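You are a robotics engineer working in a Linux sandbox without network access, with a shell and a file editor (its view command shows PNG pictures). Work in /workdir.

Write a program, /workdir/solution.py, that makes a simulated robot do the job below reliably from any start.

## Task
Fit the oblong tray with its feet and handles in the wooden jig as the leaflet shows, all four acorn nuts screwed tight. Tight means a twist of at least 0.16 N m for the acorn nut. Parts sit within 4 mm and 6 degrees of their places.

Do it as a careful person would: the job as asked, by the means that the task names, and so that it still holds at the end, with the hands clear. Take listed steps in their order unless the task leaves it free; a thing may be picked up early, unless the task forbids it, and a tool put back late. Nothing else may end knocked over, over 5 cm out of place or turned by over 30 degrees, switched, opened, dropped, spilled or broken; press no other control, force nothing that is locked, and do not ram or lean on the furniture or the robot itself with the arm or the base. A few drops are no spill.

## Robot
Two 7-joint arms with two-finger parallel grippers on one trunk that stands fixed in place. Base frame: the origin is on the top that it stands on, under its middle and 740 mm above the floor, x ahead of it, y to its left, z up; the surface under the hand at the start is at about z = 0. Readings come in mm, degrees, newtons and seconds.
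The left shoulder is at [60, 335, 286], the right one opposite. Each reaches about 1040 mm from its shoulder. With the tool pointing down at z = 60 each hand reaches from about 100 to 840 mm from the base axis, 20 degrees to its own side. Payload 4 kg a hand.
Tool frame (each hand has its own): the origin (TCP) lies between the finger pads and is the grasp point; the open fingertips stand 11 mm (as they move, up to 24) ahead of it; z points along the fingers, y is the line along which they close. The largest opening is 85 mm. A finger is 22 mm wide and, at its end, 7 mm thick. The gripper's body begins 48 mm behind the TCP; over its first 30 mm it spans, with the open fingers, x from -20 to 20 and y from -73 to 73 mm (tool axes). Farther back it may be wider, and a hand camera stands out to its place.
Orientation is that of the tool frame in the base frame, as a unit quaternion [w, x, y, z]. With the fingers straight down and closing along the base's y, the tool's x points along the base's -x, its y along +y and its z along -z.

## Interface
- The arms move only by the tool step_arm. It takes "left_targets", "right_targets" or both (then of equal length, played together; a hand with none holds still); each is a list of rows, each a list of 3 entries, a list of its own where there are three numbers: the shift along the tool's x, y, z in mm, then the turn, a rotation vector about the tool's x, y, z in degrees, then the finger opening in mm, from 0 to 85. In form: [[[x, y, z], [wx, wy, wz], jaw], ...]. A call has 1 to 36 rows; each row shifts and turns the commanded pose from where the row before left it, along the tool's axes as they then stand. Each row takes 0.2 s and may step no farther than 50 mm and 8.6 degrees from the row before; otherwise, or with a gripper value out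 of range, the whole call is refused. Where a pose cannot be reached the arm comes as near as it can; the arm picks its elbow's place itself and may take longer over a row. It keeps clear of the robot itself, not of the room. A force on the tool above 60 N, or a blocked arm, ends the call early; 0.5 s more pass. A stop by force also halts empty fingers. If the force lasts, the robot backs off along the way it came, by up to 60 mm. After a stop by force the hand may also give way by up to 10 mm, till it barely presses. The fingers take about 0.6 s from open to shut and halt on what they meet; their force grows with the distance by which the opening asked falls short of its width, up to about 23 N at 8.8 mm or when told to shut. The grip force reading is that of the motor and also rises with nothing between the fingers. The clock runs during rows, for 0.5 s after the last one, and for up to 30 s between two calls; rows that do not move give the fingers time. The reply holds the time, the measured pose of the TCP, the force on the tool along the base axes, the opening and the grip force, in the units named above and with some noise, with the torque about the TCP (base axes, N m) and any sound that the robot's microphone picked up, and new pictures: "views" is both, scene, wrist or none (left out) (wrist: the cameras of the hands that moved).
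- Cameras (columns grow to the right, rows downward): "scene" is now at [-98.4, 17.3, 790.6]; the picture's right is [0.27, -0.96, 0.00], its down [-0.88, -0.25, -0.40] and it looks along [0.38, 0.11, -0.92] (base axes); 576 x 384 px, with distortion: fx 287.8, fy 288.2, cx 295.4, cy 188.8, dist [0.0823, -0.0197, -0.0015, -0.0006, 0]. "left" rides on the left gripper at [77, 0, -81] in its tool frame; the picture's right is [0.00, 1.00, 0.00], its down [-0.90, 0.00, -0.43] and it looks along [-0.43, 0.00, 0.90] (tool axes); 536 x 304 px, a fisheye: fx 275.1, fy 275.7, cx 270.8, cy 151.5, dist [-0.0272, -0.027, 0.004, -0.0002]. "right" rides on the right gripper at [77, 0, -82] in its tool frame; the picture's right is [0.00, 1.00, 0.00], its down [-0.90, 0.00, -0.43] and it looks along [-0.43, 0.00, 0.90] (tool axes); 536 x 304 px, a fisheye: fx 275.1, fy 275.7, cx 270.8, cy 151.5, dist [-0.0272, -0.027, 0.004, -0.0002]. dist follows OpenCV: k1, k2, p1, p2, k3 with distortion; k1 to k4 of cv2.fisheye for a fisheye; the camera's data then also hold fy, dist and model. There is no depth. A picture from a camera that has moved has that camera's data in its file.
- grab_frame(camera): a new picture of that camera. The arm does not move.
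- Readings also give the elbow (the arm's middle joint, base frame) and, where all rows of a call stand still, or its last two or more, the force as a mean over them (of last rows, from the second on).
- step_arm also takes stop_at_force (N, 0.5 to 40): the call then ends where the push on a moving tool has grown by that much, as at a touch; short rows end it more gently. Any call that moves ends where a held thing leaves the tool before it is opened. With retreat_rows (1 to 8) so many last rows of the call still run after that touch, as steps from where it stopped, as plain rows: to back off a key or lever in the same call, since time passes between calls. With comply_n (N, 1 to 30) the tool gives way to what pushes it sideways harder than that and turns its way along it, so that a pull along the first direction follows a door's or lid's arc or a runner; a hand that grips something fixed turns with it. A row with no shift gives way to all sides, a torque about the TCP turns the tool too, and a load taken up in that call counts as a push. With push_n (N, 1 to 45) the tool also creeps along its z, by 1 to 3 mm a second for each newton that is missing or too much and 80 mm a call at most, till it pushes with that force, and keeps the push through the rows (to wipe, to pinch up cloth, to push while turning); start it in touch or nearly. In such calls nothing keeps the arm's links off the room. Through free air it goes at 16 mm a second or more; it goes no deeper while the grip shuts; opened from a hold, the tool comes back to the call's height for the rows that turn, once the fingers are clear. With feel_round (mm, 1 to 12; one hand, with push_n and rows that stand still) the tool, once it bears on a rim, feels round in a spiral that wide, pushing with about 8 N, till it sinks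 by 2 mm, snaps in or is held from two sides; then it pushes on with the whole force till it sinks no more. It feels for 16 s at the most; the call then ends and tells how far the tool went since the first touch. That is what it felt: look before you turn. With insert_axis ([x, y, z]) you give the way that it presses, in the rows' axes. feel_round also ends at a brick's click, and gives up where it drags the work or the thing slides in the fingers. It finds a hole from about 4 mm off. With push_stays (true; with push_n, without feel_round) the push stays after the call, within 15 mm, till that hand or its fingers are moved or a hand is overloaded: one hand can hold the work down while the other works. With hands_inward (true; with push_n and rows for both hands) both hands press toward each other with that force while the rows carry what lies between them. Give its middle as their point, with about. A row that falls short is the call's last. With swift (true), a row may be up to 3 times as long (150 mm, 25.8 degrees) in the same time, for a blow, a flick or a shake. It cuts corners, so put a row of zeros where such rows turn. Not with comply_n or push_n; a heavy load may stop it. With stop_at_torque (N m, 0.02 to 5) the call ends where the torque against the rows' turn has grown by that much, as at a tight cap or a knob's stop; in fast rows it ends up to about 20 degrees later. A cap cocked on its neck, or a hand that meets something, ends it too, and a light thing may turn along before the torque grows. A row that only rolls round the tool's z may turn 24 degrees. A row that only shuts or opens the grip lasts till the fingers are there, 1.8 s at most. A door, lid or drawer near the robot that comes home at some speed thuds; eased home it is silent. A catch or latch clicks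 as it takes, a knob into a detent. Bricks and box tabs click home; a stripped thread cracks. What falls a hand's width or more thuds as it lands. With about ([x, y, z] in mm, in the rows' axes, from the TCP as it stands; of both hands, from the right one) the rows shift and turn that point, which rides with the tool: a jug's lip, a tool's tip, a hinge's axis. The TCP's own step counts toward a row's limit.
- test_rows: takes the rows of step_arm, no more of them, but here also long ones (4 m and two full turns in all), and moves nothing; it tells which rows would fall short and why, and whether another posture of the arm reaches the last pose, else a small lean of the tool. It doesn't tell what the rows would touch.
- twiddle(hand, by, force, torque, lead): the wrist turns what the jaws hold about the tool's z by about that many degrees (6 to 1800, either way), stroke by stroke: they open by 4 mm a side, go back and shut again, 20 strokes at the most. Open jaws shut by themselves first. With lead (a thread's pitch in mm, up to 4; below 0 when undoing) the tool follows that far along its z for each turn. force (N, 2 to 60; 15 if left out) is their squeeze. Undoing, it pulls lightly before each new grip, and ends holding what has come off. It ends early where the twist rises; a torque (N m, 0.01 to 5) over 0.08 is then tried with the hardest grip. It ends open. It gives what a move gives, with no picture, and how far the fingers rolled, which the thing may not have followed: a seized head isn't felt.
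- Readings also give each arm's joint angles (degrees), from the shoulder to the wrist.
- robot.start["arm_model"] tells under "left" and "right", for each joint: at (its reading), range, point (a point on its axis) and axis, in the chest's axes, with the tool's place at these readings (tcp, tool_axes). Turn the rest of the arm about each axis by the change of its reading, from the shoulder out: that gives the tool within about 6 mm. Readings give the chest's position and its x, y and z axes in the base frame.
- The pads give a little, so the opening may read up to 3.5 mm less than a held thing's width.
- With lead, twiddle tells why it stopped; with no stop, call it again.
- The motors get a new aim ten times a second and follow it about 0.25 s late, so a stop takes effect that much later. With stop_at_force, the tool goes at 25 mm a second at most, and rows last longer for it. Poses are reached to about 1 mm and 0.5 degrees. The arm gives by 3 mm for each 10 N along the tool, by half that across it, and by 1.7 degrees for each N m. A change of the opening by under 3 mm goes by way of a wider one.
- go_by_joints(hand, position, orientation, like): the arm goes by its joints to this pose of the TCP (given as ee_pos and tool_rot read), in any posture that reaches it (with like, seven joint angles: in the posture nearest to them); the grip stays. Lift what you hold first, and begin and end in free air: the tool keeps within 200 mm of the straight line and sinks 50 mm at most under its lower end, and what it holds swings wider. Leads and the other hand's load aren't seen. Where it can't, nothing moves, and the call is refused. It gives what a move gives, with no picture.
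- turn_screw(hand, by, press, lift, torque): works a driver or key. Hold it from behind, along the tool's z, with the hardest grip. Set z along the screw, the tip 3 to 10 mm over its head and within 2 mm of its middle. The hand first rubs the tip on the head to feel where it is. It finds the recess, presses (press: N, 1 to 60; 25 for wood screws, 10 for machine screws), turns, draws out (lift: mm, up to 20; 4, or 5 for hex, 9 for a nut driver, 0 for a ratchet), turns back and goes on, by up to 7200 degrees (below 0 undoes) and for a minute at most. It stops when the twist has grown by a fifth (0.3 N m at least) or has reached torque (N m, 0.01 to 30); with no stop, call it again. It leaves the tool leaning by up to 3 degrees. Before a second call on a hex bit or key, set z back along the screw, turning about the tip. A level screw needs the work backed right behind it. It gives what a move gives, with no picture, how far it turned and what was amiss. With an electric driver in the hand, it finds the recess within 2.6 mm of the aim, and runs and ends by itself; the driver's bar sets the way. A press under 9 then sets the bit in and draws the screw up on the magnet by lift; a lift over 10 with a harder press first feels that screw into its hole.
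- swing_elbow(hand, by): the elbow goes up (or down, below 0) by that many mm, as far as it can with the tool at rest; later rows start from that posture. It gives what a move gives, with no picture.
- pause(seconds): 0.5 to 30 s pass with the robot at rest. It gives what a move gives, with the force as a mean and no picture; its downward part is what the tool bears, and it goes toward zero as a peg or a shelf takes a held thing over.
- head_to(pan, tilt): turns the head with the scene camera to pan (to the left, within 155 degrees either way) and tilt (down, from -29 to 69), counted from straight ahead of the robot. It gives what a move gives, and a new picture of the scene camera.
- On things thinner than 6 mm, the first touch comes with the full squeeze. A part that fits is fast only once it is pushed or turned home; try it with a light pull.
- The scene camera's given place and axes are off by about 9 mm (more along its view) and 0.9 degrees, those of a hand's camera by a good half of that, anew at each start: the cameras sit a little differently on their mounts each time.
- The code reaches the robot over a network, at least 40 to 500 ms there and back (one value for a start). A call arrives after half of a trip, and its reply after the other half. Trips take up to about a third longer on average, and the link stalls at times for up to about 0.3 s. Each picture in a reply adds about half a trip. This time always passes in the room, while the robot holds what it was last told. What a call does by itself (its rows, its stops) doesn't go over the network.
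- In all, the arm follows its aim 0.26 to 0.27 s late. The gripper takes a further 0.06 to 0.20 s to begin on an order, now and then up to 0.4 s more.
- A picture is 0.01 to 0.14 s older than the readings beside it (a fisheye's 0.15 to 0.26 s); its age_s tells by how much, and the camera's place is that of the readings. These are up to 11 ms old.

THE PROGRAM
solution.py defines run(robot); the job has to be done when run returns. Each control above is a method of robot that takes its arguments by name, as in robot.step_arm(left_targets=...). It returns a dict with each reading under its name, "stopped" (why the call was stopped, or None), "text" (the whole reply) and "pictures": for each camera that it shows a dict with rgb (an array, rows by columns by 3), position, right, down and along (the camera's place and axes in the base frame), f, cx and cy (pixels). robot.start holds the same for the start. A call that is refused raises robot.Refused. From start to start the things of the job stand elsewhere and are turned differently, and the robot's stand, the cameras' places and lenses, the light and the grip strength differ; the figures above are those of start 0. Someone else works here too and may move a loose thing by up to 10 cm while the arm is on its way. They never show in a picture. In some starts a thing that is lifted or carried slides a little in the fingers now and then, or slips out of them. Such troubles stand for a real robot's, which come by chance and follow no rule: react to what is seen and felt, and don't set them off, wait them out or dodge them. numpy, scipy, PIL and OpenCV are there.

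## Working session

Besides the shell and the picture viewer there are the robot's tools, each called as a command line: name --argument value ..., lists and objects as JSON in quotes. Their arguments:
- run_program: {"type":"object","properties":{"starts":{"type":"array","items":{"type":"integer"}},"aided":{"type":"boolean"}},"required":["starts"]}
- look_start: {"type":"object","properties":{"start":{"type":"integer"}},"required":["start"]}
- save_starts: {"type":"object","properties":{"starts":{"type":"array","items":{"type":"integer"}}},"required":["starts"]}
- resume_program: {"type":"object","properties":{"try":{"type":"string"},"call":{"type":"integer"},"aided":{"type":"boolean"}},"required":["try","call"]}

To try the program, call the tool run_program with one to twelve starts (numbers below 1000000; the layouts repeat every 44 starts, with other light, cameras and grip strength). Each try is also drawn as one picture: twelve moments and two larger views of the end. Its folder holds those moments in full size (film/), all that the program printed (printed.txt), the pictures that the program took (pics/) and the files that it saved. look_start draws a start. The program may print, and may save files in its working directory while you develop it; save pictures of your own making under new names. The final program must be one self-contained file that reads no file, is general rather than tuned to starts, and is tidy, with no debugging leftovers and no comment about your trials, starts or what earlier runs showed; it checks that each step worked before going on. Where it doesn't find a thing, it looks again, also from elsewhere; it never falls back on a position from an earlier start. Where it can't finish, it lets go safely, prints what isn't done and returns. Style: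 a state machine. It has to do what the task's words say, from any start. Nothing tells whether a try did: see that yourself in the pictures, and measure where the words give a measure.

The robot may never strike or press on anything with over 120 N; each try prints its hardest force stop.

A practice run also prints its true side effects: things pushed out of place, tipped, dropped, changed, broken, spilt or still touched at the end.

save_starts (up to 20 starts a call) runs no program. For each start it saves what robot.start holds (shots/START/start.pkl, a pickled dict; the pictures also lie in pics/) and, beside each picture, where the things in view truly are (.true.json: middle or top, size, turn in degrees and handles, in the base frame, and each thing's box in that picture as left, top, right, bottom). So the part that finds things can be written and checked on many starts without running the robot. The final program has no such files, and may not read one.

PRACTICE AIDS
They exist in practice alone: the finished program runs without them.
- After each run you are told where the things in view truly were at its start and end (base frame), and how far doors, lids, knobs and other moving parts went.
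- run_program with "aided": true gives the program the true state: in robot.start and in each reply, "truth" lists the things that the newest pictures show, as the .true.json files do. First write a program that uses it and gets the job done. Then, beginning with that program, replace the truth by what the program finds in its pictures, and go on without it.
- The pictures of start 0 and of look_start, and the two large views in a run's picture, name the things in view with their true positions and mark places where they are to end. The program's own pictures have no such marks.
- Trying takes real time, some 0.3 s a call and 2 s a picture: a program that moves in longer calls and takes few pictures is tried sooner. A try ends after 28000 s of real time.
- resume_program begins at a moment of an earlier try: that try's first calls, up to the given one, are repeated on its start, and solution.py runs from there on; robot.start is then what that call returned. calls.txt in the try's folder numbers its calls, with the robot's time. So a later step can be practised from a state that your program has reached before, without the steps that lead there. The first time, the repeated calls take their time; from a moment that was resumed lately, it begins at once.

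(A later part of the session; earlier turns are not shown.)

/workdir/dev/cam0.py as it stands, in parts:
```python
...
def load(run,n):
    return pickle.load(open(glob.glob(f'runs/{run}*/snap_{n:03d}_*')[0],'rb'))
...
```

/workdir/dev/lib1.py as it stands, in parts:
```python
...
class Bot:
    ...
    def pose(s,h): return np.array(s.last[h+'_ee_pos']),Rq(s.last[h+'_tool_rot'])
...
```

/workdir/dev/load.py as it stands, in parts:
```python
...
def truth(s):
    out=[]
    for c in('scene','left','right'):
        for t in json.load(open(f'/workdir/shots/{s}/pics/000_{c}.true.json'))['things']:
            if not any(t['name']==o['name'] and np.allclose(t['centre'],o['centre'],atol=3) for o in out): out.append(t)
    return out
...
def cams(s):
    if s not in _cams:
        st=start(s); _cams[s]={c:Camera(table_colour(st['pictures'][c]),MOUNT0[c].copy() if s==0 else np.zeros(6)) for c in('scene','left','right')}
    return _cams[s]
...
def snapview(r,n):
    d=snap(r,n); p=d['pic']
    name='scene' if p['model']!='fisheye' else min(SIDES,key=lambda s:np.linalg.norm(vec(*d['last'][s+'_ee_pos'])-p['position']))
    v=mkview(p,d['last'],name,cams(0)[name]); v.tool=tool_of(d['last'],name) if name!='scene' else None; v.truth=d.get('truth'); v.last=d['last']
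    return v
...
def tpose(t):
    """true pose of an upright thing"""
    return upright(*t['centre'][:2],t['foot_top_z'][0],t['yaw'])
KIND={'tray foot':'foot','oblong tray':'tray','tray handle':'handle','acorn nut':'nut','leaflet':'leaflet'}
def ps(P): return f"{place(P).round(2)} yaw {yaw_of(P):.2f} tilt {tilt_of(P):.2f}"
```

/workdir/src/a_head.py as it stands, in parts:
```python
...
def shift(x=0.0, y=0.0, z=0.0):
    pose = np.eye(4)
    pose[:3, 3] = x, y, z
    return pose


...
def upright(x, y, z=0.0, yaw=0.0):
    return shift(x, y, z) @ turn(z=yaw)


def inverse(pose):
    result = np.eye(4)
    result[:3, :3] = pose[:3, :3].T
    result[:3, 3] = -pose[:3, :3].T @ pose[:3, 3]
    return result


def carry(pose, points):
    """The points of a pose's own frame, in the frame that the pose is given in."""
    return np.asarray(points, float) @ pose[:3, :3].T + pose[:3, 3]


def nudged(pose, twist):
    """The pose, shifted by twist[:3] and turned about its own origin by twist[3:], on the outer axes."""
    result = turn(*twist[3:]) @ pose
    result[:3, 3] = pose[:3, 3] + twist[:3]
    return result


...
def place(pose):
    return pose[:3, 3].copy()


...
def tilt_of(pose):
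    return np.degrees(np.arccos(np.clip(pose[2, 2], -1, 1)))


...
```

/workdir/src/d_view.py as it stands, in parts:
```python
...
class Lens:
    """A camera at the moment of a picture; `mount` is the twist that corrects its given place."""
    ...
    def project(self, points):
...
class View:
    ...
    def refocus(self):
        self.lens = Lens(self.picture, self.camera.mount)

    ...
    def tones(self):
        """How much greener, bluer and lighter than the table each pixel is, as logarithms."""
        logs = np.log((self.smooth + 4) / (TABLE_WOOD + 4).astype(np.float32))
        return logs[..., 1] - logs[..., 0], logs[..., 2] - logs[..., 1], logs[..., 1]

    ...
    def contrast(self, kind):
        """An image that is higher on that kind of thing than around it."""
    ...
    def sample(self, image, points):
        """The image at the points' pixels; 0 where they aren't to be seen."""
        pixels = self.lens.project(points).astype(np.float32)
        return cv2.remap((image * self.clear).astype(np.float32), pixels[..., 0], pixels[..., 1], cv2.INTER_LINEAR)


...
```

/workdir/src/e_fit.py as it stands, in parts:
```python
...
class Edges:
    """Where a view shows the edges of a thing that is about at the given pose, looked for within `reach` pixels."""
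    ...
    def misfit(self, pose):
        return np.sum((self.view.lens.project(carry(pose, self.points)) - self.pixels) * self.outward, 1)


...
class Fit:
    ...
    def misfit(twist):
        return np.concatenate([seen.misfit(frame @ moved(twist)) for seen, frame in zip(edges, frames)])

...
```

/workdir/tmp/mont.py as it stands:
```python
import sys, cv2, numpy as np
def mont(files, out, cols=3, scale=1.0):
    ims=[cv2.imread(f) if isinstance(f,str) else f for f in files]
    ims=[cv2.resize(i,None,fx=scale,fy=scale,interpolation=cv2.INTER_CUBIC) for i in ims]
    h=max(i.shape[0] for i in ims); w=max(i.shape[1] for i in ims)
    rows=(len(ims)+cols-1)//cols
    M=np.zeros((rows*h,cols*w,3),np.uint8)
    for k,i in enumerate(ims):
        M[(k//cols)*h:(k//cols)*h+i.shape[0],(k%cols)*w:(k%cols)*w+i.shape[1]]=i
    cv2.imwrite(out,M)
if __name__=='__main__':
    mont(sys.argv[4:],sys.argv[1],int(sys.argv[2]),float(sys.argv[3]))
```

View /workdir/tmp/m.png

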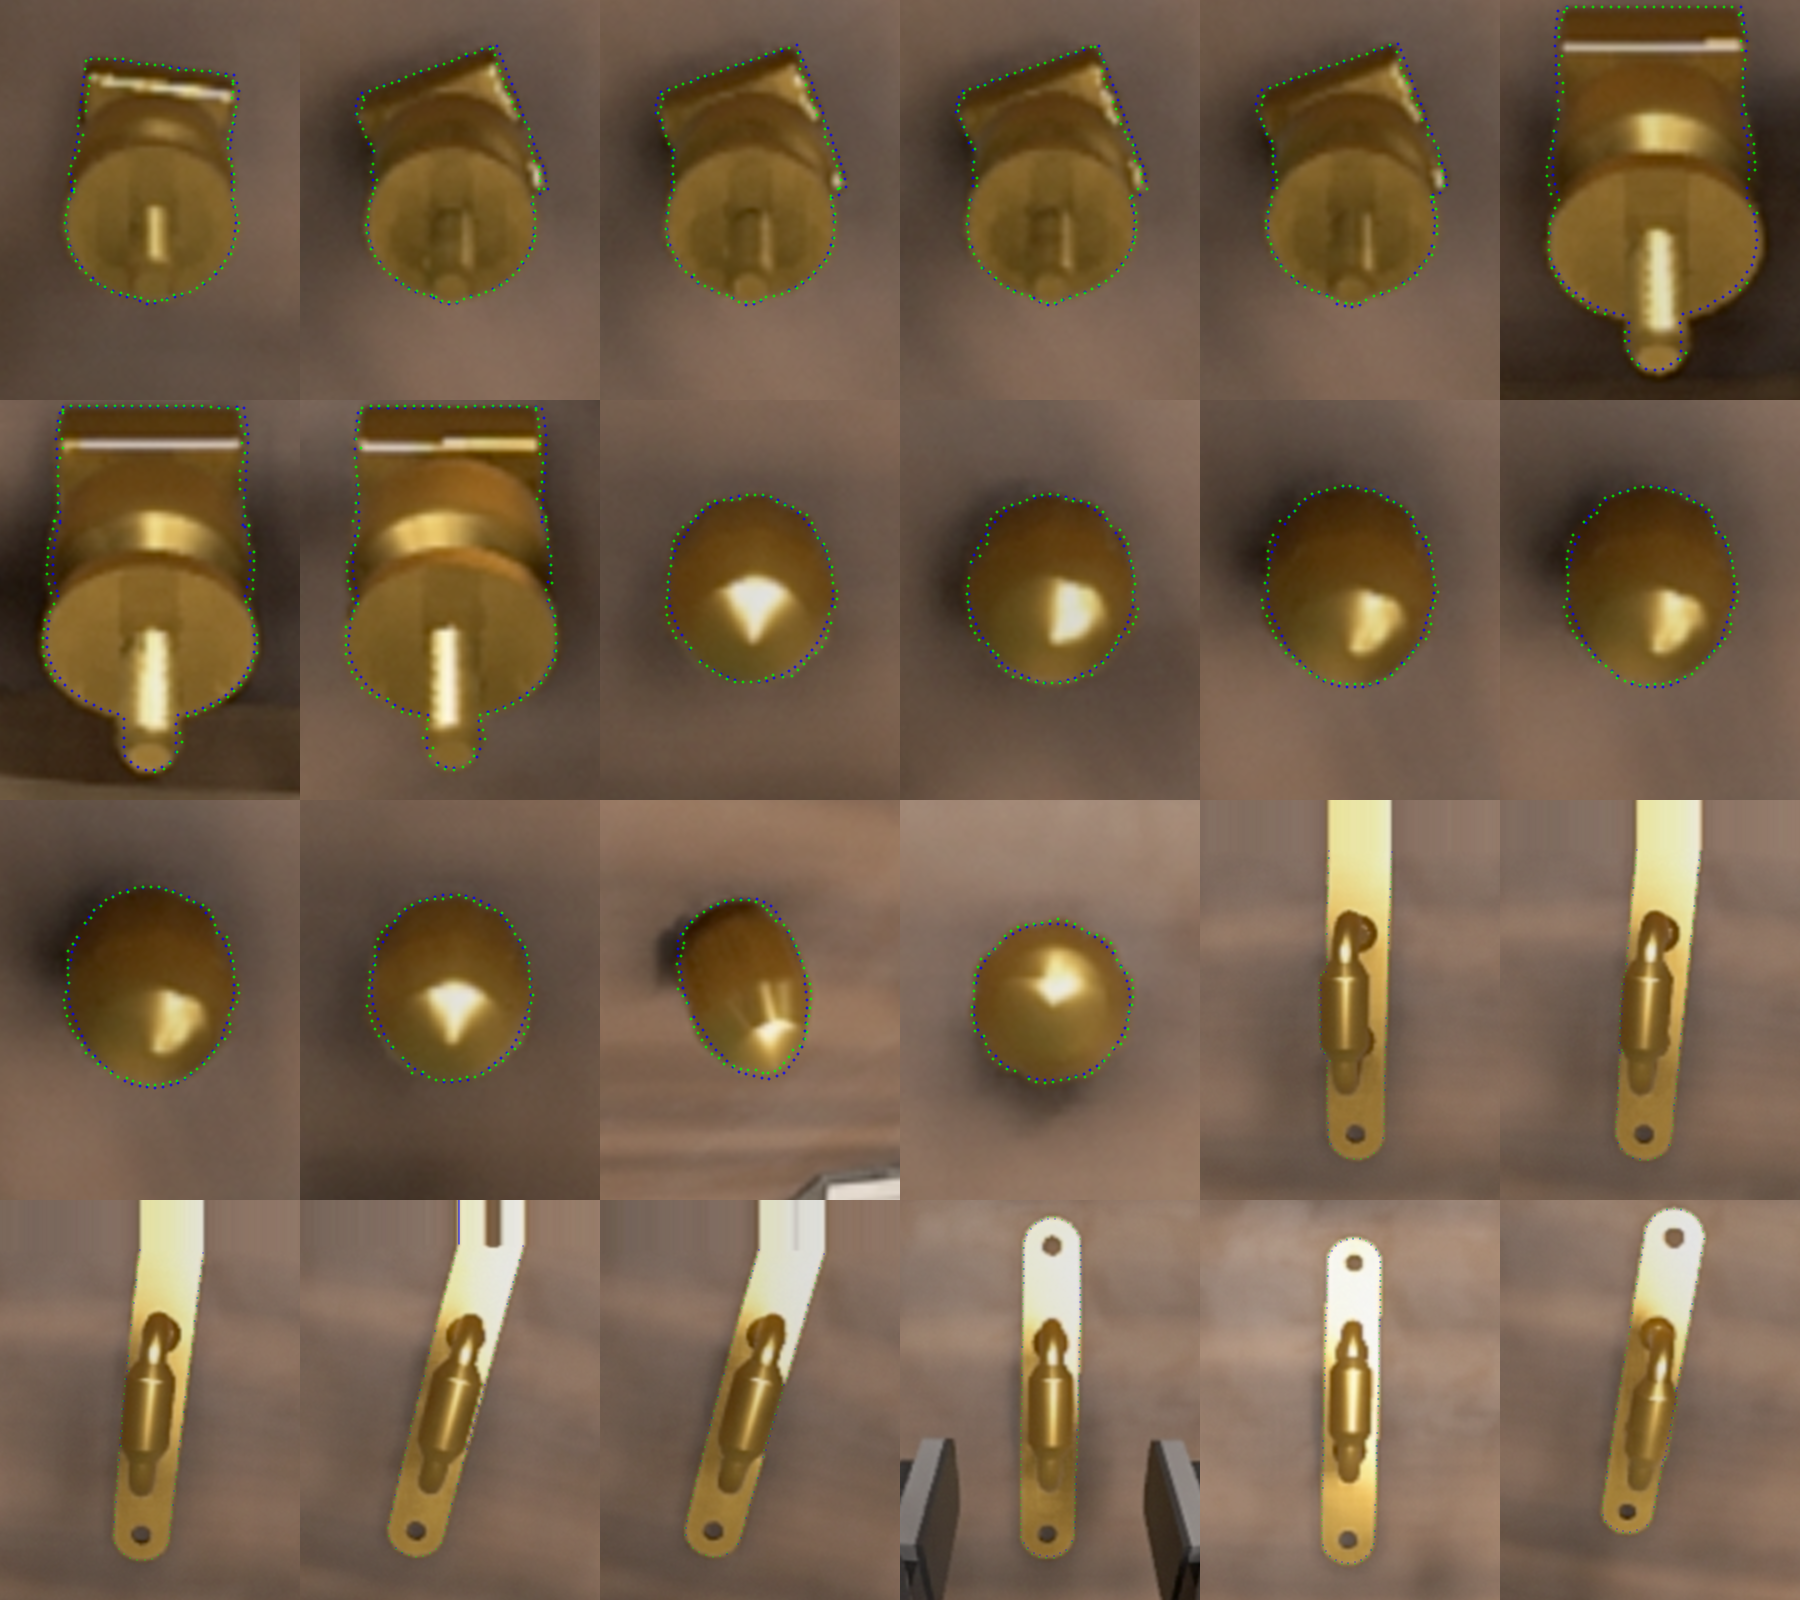

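```bash
cd /workdir && cat > tmp/t9.py <<'EOF'
exec(open('dev/load.py').read())
for r,n in [(4,31),(4,32),(4,35),(4,36),(4,37),(4,38),(4,40),(15,1),(15,2),(3,13),(3,14),(3,15),(3,16)]:
    v=snapview(r,n); side=[k for k in cams(0) if cams(0)[k] is v.camera][0]
    rel=inverse(v.tool)@Lens(v.picture).pose
    print(r,n,side,ps(v.tool),v.last[side+'_joint angles'],v.picture['age_s'],place(rel))
    for t in (v.truth or truth(0)):
        k=KIND.get(t['name'])
        if k in('foot','nut') and np.linalg.norm(place(v.lens.pose)-t['centre'])<260:
            f=fit(k,tpose(t),[v],(5,5,0,0,0,10 if k!='nut' else 0))
            if f.seen>0.9: print('     ',k,t['centre'],(place(f.pose)-t['centre'])[:2],f'{f.match:.2f}',v.lens.project(vec(*t['centre'])).round())
EOF
python tmp/t9.py; grep -n "nut" runs/004_start0/printed.txt | head
```

```text
4 31 right [ 540.1 -305.5   73.9] yaw 179.77 tilt 179.74 [-34.8, 65.6, -75.0, 96.0, 66.1, 73.8, 125.3] 0.242 [ 77.57   1.82 -81.64]
      foot [526.0, -305.0, 24.0] [ 0.71 -0.31] 0.89 [271. 151.]
      nut [520.0, -188.0, 15.0] [0.02 1.35] 0.90 [448. 138.]
      nut [516.0, -109.0, 15.0] [-0.31 -0.64] 0.68 [512. 137.]
4 32 right [ 530.  -294.7   75.3] yaw -119.90 tilt 179.89 [-34.5, 83.2, -97.8, 98.1, 82.3, 96.6, 175.6] 0.25 [ 76.75   1.04 -81.33]
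      foot [526.0, -305.0, 24.0] [-0.12  1.04] 0.78 [268. 155.]
      nut [520.0, -188.0, 15.0] [-0.26  2.44] 0.76 [348. 261.]
4 35 right [ 528.7 -296.2   74.4] yaw -118.82 tilt 179.35 [-31.9, 94.0, -111.3, 98.6, 90.8, 111.0, 175.3] 0.249 [ 76.97   0.88 -81.55]
      foot [526.0, -305.0, 24.0] [0.14 0.36] 0.85 [267. 158.]
      nut [520.0, -188.0, 15.0] [-0.28  2.42] 0.69 [344. 263.]
4 36 right [ 531.1 -189.6   69.6] yaw 180.00 tilt 179.89 [-21.4, 77.2, -88.6, 94.0, 77.3, 87.6, 107.8] 0.237 [ 77.6    0.26 -81.8 ]
      foot [526.0, -305.0, 24.0] [ 0.79 -2.25] 0.92 [ 92. 166.]
      nut [520.0, -188.0, 15.0] [0.59 0.73] 0.75 [275. 152.]
      nut [532.0, -20.0, 15.0] [0.84 2.83] 0.80 [490. 167.]
      nut [516.0, -109.0, 15.0] [0.37 1.36] 0.82 [405. 147.]
4 37 right [ 526.9 -176.    69.9] yaw -120.10 tilt 179.89 [-19.5, 80.5, -92.8, 94.0, 80.4, 92.0, 165.0] 0.247 [ 76.79   0.64 -81.73]
      nut [520.0, -188.0, 15.0] [-0.54  1.81] 0.75 [271. 147.]
      nut [516.0, -109.0, 15.0] [-0.88  1.67] 0.86 [332. 235.]
4 38 right [ 523.6 -182.6   69.5] yaw -109.15 tilt 173.03 [-22.0, 94.9, -111.0, 98.6, 91.3, 104.5, 175.5] 0.24 [ 76.52   0.77 -81.75]
      foot [348.0, -113.0, 24.0] [-1.84  2.42] 0.87 [504. 171.]
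      nut [520.0, -188.0, 15.0] [-0.74  2.48] 0.81 [272. 150.]
      nut [516.0, -109.0, 15.0] [-0.71  1.88] 0.78 [312. 235.]
4 40 right [ 523.7 -182.6   69.6] yaw -109.15 tilt 173.11 [-22.0, 94.8, -111.0, 98.6, 91.3, 104.5, 175.4] 0.244 [ 76.61   0.64 -81.66]
      foot [348.0, -113.0, 24.0] [-2.02  2.6 ] 0.84 [505. 171.]
      nut [520.0, -188.0, 15.0] [-0.66  2.32] 0.81 [272. 150.]
      nut [516.0, -109.0, 15.0] [-0.77  1.81] 0.78 [312. 235.]
15 1 right [ 520.6 -188.5   70.8] yaw 179.77 tilt 179.74 [-14.0, 53.0, -54.3, 96.4, 50.2, 57.9, 121.6] 0.241 [ 77.58   0.63 -81.41]
      nut [520.0, -188.0, 15.0] [0.19 1.19] 0.76 [272. 168.]
      nut [532.0, -20.0, 15.0] [0.06 2.21] 0.76 [485. 178.]
      nut [516.0, -109.0, 15.0] [0.01 1.3 ] 0.84 [399. 162.]
15 2 right [ 519.9 -188.4   26.3] yaw 179.77 tilt 179.77 [-12.6, 56.8, -50.7, 97.9, 54.0, 52.9, 119.1] 0.225 [ 77.7    0.52 -81.6 ]
      nut [516.0, -109.0, 15.0] [0.49 1.68] 0.68 [430. 204.]
3 13 right [ 497.  -306.    80.3] yaw 179.70 tilt 145.56 [-38.9, 54.0, -66.2, 139.1, 122.3, 56.1, 64.5] 0.231 [ 77.28   0.35 -81.98]
      foot [526.0, -305.0, 24.0] [ 0.98 -0.18] 0.82 [273. 151.]
      nut [520.0, -188.0, 15.0] [-0.05  2.39] 0.61 [441. 135.]
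      nut [516.0, -109.0, 15.0] [-0.54  1.67] 0.62 [507. 136.]
3 14 right [ 553.5 -187.4   67.7] yaw -179.90 tilt 154.12 [-8.0, 75.1, -65.3, 55.7, 46.4, 98.8, 138.6] 0.242 [ 77.96   0.42 -81.66]
      foot [526.0, -305.0, 24.0] [ 0.09 -2.26] 0.81 [ 94. 161.]
      nut [520.0, -188.0, 15.0] [-0.48  0.45] 0.90 [271. 153.]
      nut [532.0, -20.0, 15.0] [0.05 2.03] 0.73 [486. 170.]
      nut [516.0, -109.0, 15.0] [-0.84  1.11] 0.88 [395. 148.]
3 15 right [ 523.2 -188.8   70.2] yaw 179.65 tilt 170.48 [-19.0, 56.1, -64.8, 105.8, 70.3, 57.9, 103.4] 0.218 [ 77.42   0.3  -81.93]
      foot [526.0, -305.0, 24.0] [ 1.12 -2.14] 0.88 [ 92. 166.]
      nut [520.0, -188.0, 15.0] [1.11 1.13] 0.74 [273. 151.]
      nut [532.0, -20.0, 15.0] [0.73 3.33] 0.73 [489. 164.]
      nut [516.0, -109.0, 15.0] [0.9  1.64] 0.82 [405. 145.]
3 16 right [ 491.5 -188.    71.2] yaw 179.70 tilt 145.30 [-12.7, 54.5, -62.0, 134.3, 115.5, 64.2, 50.3] 0.241 [ 77.59   0.34 -82.05]
      foot [526.0, -305.0, 24.0] [ 1.37 -2.42] 0.83 [101. 166.]
      nut [520.0, -188.0, 15.0] [0.9  0.46] 0.66 [271. 151.]
      nut [532.0, -20.0, 15.0] [0.53 1.58] 0.71 [478. 158.]
      nut [516.0, -109.0, 15.0] [0.6  0.55] 0.58 [397. 147.]
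```

```bash
cd /workdir && cat > tmp/t10.py <<'EOF'
exec(open('dev/load.py').read())
C=cams(0)
V=[snapview(4,n) for n in range(46)]+[snapview(5,n) for n in range(36)]+[snapview(3,n) for n in range(11,22)]
for side in SIDES:
  W=[v for v in V if v.camera is C[side]]
  for t in truth(0):
    k=KIND.get(t['name'])
    if k in('foot','nut','handle'):
        P=tpose(t); U=[v for v in W if np.linalg.norm(place(v.lens.pose)-t['centre'])<330 and Edges(v,k,P,2).expected>20]
        if len(U)>3:
            f=fit(k,P,U,(5,5,5,0,0,10 if k!='nut' else 0)); print(side,k,len(U),t['centre'],place(f.pose)-place(P),f'{f.match:.2f}')
# jig with z, scale, focal free
j=upright(379.13,50.05,0,89.91)
for side in SIDES:
    W=[v for v in V[:12]+V[19:31]+V[46:82] if v.camera is C[side]]; m0=C[side].mount.copy(); E=[Edges(v,'jig',j,2) for v in W]
    def res(x,free):
        C[side].mount=m0+x[:6]; S=np.diag([1+x[10]/100,1+x[11]/100,1,1]); P=nudged(j,vec(*x[6:9],0,0,x[9]))@S
        for v in W: v.refocus(); v.lens.focal=v.lens.focal*(1+x[12]/100*free); v.lens.centre=v.lens.centre+x[13:15]*free
        return np.concatenate([e.misfit(P) for e in E])
    for free in(0,1):
        r=least_squares(res,np.zeros(15),args=(free,),loss='cauchy',f_scale=0.3,x_scale=1,diff_step=None); print(side,r.x,np.median(np.abs(r.fun)),r.cost)
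    C[side].mount=m0
EOF
python tmp/t10.py
```

```text
left foot 15 [242.0, 104.0, 24.0] [-0.76  0.67  1.61] 0.81
left foot 22 [261.0, 17.0, 24.0] [-1.64 -0.08  1.62] 0.73
left foot 12 [348.0, -113.0, 24.0] [-0.8  -0.13  1.03] 0.65
left nut 14 [532.0, -20.0, 15.0] [-0.2  -0.45  1.07] 0.85
right foot 18 [242.0, 104.0, 24.0] [-0.45  0.48  1.91] 0.78
right foot 24 [261.0, 17.0, 24.0] [-1.32 -0.22  1.79] 0.77
right foot 24 [348.0, -113.0, 24.0] [-0.16  0.38  1.78] 0.79
right foot 12 [526.0, -305.0, 24.0] [-0.43 -0.21  1.82] 0.72
right handle 8 [105.0, -205.0, 25.0] [-1.52  2.81 -1.81] 0.71
right handle 9 [208.0, -333.0, 25.0] [-1.06  0.22  1.58] 0.97
right nut 16 [520.0, -188.0, 15.0] [-0.8   0.83  1.88] 0.71
right nut 14 [257.0, -146.0, 15.0] [-0.66 -0.16  2.2 ] 0.87
right nut 23 [532.0, -20.0, 15.0] [-0.32 -0.43  1.97] 0.77
right nut 17 [516.0, -109.0, 15.0] [-0.97 -0.31  2.14] 0.71
left [-0.1   0.31 -0.46  0.03  0.02  0.02 -0.01 -0.09  0.24 -0.04  0.11  0.16  0.    0.    0.  ] 0.2326451669109141 209.77113991418187
left [-0.09  0.27 -0.22  0.04  0.12  0.02 -0.01 -0.1   0.25 -0.04  0.11  0.15 -0.08  0.49 -0.08] 0.23137466623540562 209.52372719302647
right [-0.24 -0.72  1.15 -0.03  0.09 -0.08  0.04 -0.08 -1.39  0.1   0.08  0.12  0.    0.    0.  ] 0.2876722420605861 251.36950720647081
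right [-0.22 -0.96  2.58 -0.06  0.17 -0.06  0.04 -0.06 -1.34  0.08  0.06  0.05 -0.47  0.4  -0.11] 0.2758857798335216 246.687084387543
```

```bash
cd /workdir && grep -A1 "touch" runs/006_start0/printed.txt | cut -c1-150; grep -i -E "foot" runs/010_start0/printed.txt | tail -8; grep -iE "tray|foot" runs/013_start0/printed.txt | tail -12
```

```text
touch 0 [379, 20] t 37.2 right [379.6, 20.5, 41.9] [-0.1  0.2 -0.2] F [0.0, -0.3, 0.5] T [0.03, -0.02, -0.03] w 0.0 17.0 stopped in row 11 (right hand
pause t 38.4 right [379.6, 20.6, 41.9] [-0.1  0.2 -0.2] F [1.3, -0.4, -0.6] T [0.0, -0.01, -0.02] w 0.0 16.9 None
--
touch 23 [379, 20] t 44.5 right [378.4, 18.9, 42.0] [ 0.   0.2 -0.2] F [-2.0, 0.6, 0.4] T [0.04, 0.04, -0.02] w 22.7 0.1 stopped in row 11 (right hand
pause t 45.6 right [378.2, 20.0, 41.9] [ 0.   0.2 -0.2] F [0.7, 0.4, 0.8] T [0.0, 0.02, 0.0] w 22.7 0.0 None
--
touch 50 [379, 20] t 52.8 right [380.1, 19.0, 39.2] [0.  0.  0.5] F [1.2, -0.2, 0.3] T [0.01, 0.02, 0.0] w 50.0 0.7 stopped in row 13 (right hand): th
pause t 54.0 right [379.8, 19.7, 38.8] [0.  0.  0.5] F [0.6, 0.2, 0.5] T [0.0, -0.02, 0.0] w 50.0 0.0 None
--
touch 85 [379, 50] t 62.1 right [378.9, 50.3, 28.9] [ 0.   0.  -0.1] F [-0.2, 0.0, 0.5] T [0.02, -0.02, 0.01] w 85.4 0.4 stopped in row 19 (right hand
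pause t 63.2 right [379.0, 50.3, 28.9] [ 0.   0.  -0.1] F [0.5, -0.2, 1.2] T [0.0, -0.03, -0.02] w 85.4 0.3 None
--
touch 0 [431, -52] t 70.4 right [432.0, -51.5, 34.9] [ 0.  -0.1  0. ] F [-1.0, 0.4, 1.4] T [-0.01, 0.03, -0.04] w 0.1 19.1 stopped in row 15 (right ha
pause t 71.7 right [432.2, -51.5, 34.9] [ 0.  -0.1  0. ] F [-0.3, 0.3, 0.3] T [0.01, 0.01, -0.02] w 0.1 18.7 None
--
touch 0 [450, -200] t 80.1 right [450.8, -201.3, 23.9] [ 0.3  0.  -0.2] F [0.9, 0.6, 0.7] T [-0.01, 0.01, 0.01] w 0.1 18.3 stopped in row 20 (right ha
pause t 81.3 right [450.8, -201.3, 23.9] [ 0.3  0.  -0.2] F [-0.1, -0.3, 0.1] T [0.02, 0.0, 0.02] w 0.1 18.5 None
    tray foot [432.0, 152.0, 35.0] -90.0 0 [11.0, 58.0]
    tray foot [328.0, 152.0, 35.0] 90.0 0 [11.0, 58.0]
    tray foot [432.0, -52.0, 35.0] -90.0 0 [11.0, 58.0]
    tray foot [328.0, -52.0, 35.0] -180.0 0 [11.0, 58.0]
    tray handle [105.0, -205.0, 25.0] -114.0 0 [0.0, 51.0]
    tray handle [208.0, -333.0, 25.0] 89.0 0 [0.0, 51.0]
    tray handle [105.0, -205.0, 25.0] -114.0 0 [0.0, 51.0]
    tray handle [208.0, -333.0, 25.0] 89.0 0 [0.0, 51.0]
    tray handle [105.0, -205.0, 25.0] -114.0 0 [0.0, 51.0]
    tray handle [208.0, -333.0, 25.0] 89.0 0 [0.0, 51.0]
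    tray handle [105.0, -205.0, 25.0] -114.0 0 [0.0, 51.0]
    tray handle [208.0, -333.0, 25.0] 89.0 0 [0.0, 51.0]
    tray foot [432.0, 152.0, 35.0] -90.0 0 [11.0, 58.0]
    tray foot [328.0, 152.0, 35.0] 90.0 0 [11.0, 58.0]
    tray foot [432.0, -52.0, 35.0] -90.0 0 [11.0, 58.0]
    tray foot [328.0, -52.0, 35.0] -180.0 0 [11.0, 58.0]
```

```bash
cd /workdir && cat > tmp/t11.py <<'EOF'
exec(open('dev/load.py').read())
def patch(v,xs,ys,z):
    P=np.stack(np.broadcast_arrays(xs[:,None],ys[None,:],z),-1); g=np.log(v.smooth.mean(-1)+3); a=v.sample(g,P); ok=v.sample(np.ones_like(g),P)>0.99
    hp=cv2.GaussianBlur(a,(0,0),1.5)-cv2.GaussianBlur(a,(0,0),8)
    return hp,cv2.erode(ok.astype(np.uint8),np.ones((41,41)))>0
for a,b in((7,8),(25,26),(9,7),(9,8),(3,4),(15,16),(21,22)):
    A,B=snapview(5,a),snapview(5,b)
    for name,xs,ys,z0 in(('jig',np.arange(305,455.),np.arange(-30,130.),18),('table',np.arange(280,480.),np.arange(190,255.),0),('table2',np.arange(380,490.),np.arange(-200,-100.),0)):
        zs=z0+np.arange(-5,5.1,0.25); sc=[]
        for z in zs:
            p,m=patch(A,xs,ys,z); q,n=patch(B,xs,ys,z); k=m&n; k[:12]=k[-12:]=False; k[:,:12]=k[:,-12:]=False
            sc.append(np.corrcoef(p[k],q[k])[0,1] if k.sum()>500 else 0)
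        print(a,b,name,zs[np.argmax(sc)],round(max(sc),3),k.sum())
EOF
python tmp/t11.py
```

```text
7 8 jig 17.5 0.912 17136
7 8 table 4.25 0.757 579
7 8 table2 -5.0 0 0
25 26 jig 17.25 0.913 15219
25 26 table -5.0 0 0
25 26 table2 -5.0 0 0
9 7 jig 17.0 0.969 17136
9 7 table 2.25 0.948 2600
9 7 table2 -5.0 0 0
9 8 jig 18.25 0.941 17136
9 8 table 2.5 0.956 2448
9 8 table2 -5.0 0 0
3 4 jig 18.75 0.979 12608
3 4 table 1.25 0.957 5469
3 4 table2 -0.25 0.99 6536
15 16 jig 14.5 0.919 12966
15 16 table -5.0 0.943 5635
15 16 table2 -4.25 0.988 3215
21 22 jig 15.0 0.957 10794
21 22 table -5.0 0.965 5015
21 22 table2 -3.25 0.988 6536
```

```bash
cd /workdir && cat > tmp/t12.py <<'EOF'
exec(open('dev/load.py').read())
for r,n in [(14,0),(14,2),(3,17),(3,18),(3,19),(3,20),(4,41),(4,43)]:
    v=snapview(r,n)
    T=[t for t in (v.truth or truth(0)) if KIND.get(t['name'])=='handle']
    t=min(T,key=lambda t:np.linalg.norm(v.lens.project(vec(*t['centre']))-v.lens.centre))
    P=tpose(t); f=fit('handle',P,[v],(5,5,5,0,0,10))
    H=[]
    for y in(52,-52):
        xs=np.arange(-6,6.01,.1); G=carry(f.pose,np.stack(np.broadcast_arrays(xs[:,None],y+xs[None,:],1.5),-1))
        a=v.sample(v.contrast('handle'),G); m=(a<0.5)&(np.hypot(xs[:,None],xs[None,:])<5.5)
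        H.append(G[m].mean(0)); 
    d=np.linalg.norm(H[0]-H[1]); h=v.lens.pose[2,3]-H[0][2]
    print(r,n,t['centre'],t['foot_top_z'],ps(f.pose),f'{f.match:.2f}','holes',round(d,2),'z mid',round(v.lens.pose[2,3]-h*104/d,2),'cam',place(v.lens.pose))
# fingers
for r,n in [(5,0),(7,0),(7,1),(11,3),(14,0),(14,2),(5,18),(15,1),(15,3),(15,0)]:
    v=snapview(r,n); side=[k for k in cams(0) if cams(0)[k] is v.camera][0]; w=v.last[side+'_gripper_width']
    tip=np.sqrt(57.5**2-(w/2-5.7)**2)-77.5+44.5
    ys=np.arange(-70,70,.05); out=[]
    rel=inverse(v.tool)@v.lens.pose
    for dz in(4,):
        P=carry(v.tool,np.stack(np.broadcast_arrays(11,ys,tip-dz),-1)); uv=v.lens.project(P).astype(np.float32)[None]
        g=cv2.remap(v.tones[0],uv[...,0],uv[...,1],cv2.INTER_CUBIC)[0]; m=g>0.14
        e=ys[np.flatnonzero(np.diff(m.astype(int)))]; out.append(e[np.abs(np.abs(e)-w/2-3.5)<8])
    print(r,n,side,w,place(rel),out)
EOF
python tmp/t12.py
```

```text
14 0 [208.0, -333.0, 25.0] [0.0, 51.0] [ 207.38 -333.07    1.77] yaw 88.53 tilt 0.00 1.00 holes 104.34 z mid 3.9 cam [ 185.44 -333.35  196.22]
14 2 [246.0, -333.0, 123.0] [98.0, 149.0] [ 245.77 -332.64   99.2 ] yaw 88.73 tilt 0.00 1.00 holes 104.42 z mid 101.3 cam [ 205.04 -333.35  247.92]
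3 17 [208.0, -333.0, 25.0] [0.0, 51.0] [ 206.62 -332.88    1.77] yaw 88.59 tilt 0.00 1.00 holes 104.69 z mid 4.62 cam [ 207.05 -331.34  207.02]
3 18 [208.0, -333.0, 25.0] [0.0, 51.0] [ 207.22 -332.72    1.53] yaw 88.37 tilt 0.00 1.00 holes 104.34 z mid 3.65 cam [ 155.68 -332.86  191.56]
3 19 [208.0, -333.0, 25.0] [0.0, 51.0] [ 206.58 -332.72    1.61] yaw 88.42 tilt 0.00 0.97 holes 104.31 z mid 3.67 cam [ 154.56 -341.41  192.05]
3 20 [208.0, -333.0, 25.0] [0.0, 51.0] [ 206.96 -332.64    1.62] yaw 88.46 tilt 0.00 1.00 holes 104.29 z mid 3.65 cam [ 154.46 -332.35  192.95]
4 41 [208.0, -333.0, 25.0] [0.0, 51.0] [ 208.01 -332.66    0.18] yaw 88.47 tilt 0.00 0.98 holes 103.97 z mid 1.63 cam [ 180.99 -317.45  183.39]
4 43 [208.0, -333.0, 25.0] [0.0, 51.0] [ 207.78 -333.05    0.21] yaw 88.42 tilt 0.00 0.99 holes 104.13 z mid 1.93 cam [ 180.36 -324.51  182.69]
5 0 left 85.2 [ 92.95   4.14 -88.04] [array([45.85, 48.75])]
7 0 right 45.2 [ 77.99  -0.2  -82.88] [array([-28.05, -24.35])]
7 1 right 22.7 [ 78.16  -0.43 -83.21] [array([-17.05, -12.  ,  12.95,  17.7 ])]
11 3 left 3.7 [ 92.68   3.39 -88.36] [array([2.6])]
14 0 right 44.9 [ 78.3   -0.4  -82.92] [array([-28.65, -23.65,  24.7 ,  28.65])]
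14 2 right 12.4 [ 78.21  -0.34 -82.3 ] [array([-11.85,  -6.5 ,   7.9 ,  12.45])]
5 18 right 85.2 [ 78.52  -0.61 -82.99] [array([], dtype=float64)]
15 1 right 45.8 [ 78.19  -0.12 -82.8 ] [array([-28.25, -23.65,  25.5 ,  27.85,  28.6 ,  29.65])]
15 3 right 23.5 [ 78.41  -0.44 -83.02] [array([-17.7 , -12.95,  13.4 ,  17.9 ])]
15 0 right 25.6 [ 78.1   -0.37 -82.63] [array([-19.3 , -13.5 , -12.15, -10.4 ,  -9.15,  13.05,  14.2 ])]
```

```bash
cd /workdir && cat > tmp/t13.py <<'EOF'
exec(open('dev/load.py').read())
C=cams(0)
V4=[snapview(4,n) for n in range(46)]; V5=[snapview(5,n) for n in range(36)]; V3=[snapview(3,n) for n in range(11,22)]
j=upright(379.13,50.05,0,89.91)
print([round(180-tilt_of(v.tool)) for v in V4+V3])
for side in SIDES:
  for V in (V5,V4+V3,V4+V5+V3):
    W=[v for v in V if v.camera is C[side]]; m0=C[side].mount.copy()
    for v in W: v.refocus()
    E=[Edges(v,'jig',j,2.5) for v in W if np.linalg.norm(place(v.lens.pose)-place(j))<360]
    parts=[]
    for t in truth(0):
        k=KIND.get(t['name'])
        if k in('foot','nut'):
            P=tpose(t); U=[v for v in W if np.linalg.norm(place(v.lens.pose)-t['centre'])<300 and Edges(v,k,P,2).expected>20]
            if len(U)>3:
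                f=fit(k,P,U,(5,5,5,0,0,10 if k!='nut' else 0)); parts.append((f.pose,[Edges(v,k,f.pose,2) for v in U]))
    def res(x):
        C[side].mount=m0+x[:6]; P=nudged(j,vec(*x[6:8],0,0,0,x[8]))
        for v in W: v.refocus()
        r=[]
        for e in E:
            out=(np.abs(e.points[:,0])>130)|(np.abs(e.points[:,1])>75)
            pts=e.points+np.where(out,x[9],x[10])[:,None]*vec(0,0,1)
            r.append(np.sum((e.view.lens.project(carry(P,pts))-e.pixels)*e.outward,1)+np.where(out,x[11],x[12]))
        for i,(Q,es) in enumerate(parts):
            Q=shift(x[14+2*i],x[15+2*i],x[13]-Q[2,3])@Q; r+=[e.misfit(Q) for e in es]
        return np.concatenate(r+[x[9:10]*0.01])
    r=least_squares(res,np.zeros(14+2*len(parts)),loss='cauchy',f_scale=0.4,max_nfev=25); x=r.x
    print(side,'mount',x[:6],'jig',x[6:9],'z outline/pocket',x[9:11],'bias',x[11:13],'parts z',x[13].round(2),len(parts))
    C[side].mount=m0
EOF
python tmp/t13.py
```

```text
[0, 1, 0, 23, 0, 24, 1, 24, 0, 24, 1, 24, 0, 0, 0, 16, 18, 0, 0, 0, 23, 0, 24, 0, 23, 0, 24, 1, 20, 18, 18, 0, 0, 0, 0, 1, 0, 0, 7, 7, 7, 0, 1, 0, 1, 1, 26, 10, 34, 26, 10, 35, 26, 8, 7, 7, 25]
left mount [-0.13 -1.91  3.35 -0.05  0.02  0.  ] jig [ 0.04 -0.08 -0.  ] z outline/pocket [-3.9  -4.58] bias [0.11 0.04] parts z -1.63 2
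left mount [-0.46  0.66 -0.41  0.1   0.07  0.07] jig [-0.09 -0.09 -0.1 ] z outline/pocket [ 0.22 -0.59] bias [0.15 0.07] parts z 1.9 2
left mount [-0.09  0.26 -0.43  0.02  0.01  0.02] jig [-0.03 -0.08 -0.05] z outline/pocket [ 0.31 -0.44] bias [0.13 0.06] parts z 2.06 3
right mount [ 0.1   3.04 -6.52 -0.01 -0.02 -0.  ] jig [-0.07  0.08  0.  ] z outline/pocket [7.37 6.63] bias [ 0. -0.] parts z 9.16 3
right mount [-0.68 -0.68  1.12 -0.05  0.16 -0.04] jig [ 0.16 -0.18  0.05] z outline/pocket [-0.68 -1.3 ] bias [-0.09  0.08] parts z 0.84 8
right mount [-0.35 -0.64  1.03 -0.04  0.1  -0.04] jig [ 0.05 -0.05  0.06] z outline/pocket [-0.77 -1.48] bias [-0.04  0.03] parts z 0.9 8
```

```bash
cd /workdir && cat > tmp/t14.py <<'EOF'
exec(open('dev/load.py').read())
j=upright(379.13,50.05,0,89.91); ims=[]
for r,n in [(7,0),(7,4),(7,8),(7,12),(7,2),(4,31),(3,13),(15,1)]:
    v=snapview(r,n); e=carry(inverse(j),place(v.lens.pose))
    # rectify on the nearest side plane
    if abs(e[0])-135>abs(e[1])-80: P=lambda t,z:np.stack(np.broadcast_arrays(np.sign(e[0])*135,t[None,:]*.55,z[:,None]),-1)
    else: P=lambda t,z:np.stack(np.broadcast_arrays(t[None,:],np.sign(e[1])*80,z[:,None]),-1)
    zs=np.arange(26,-6,-.2); uv=v.lens.project(carry(j,P(np.arange(-150,150,.2),zs))).astype(np.float32)
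    im=cv2.remap(v.picture['rgb'],uv[...,0],uv[...,1],cv2.INTER_CUBIC); im=(255*(im/255.)**.55).astype(np.uint8)
    for z in(0,18): im[int(round((26-z)/.2)),::8]=(0,255,0)
    print(e); ims.append(im[...,::-1])
mont(ims,'tmp/m.png',1,1)
EOF
python tmp/t14.py
```

```text
[ 55.08 215.26 117.19]
[-39.55 196.72 116.99]
[-99.48  75.34 117.69]
[-344.4   -69.19  117.89]
[101.76  26.11 139.29]
[-354.36  -83.51  157.09]
[-356.69   -7.04  104.99]
[-238.1   -63.32  153.29]
```

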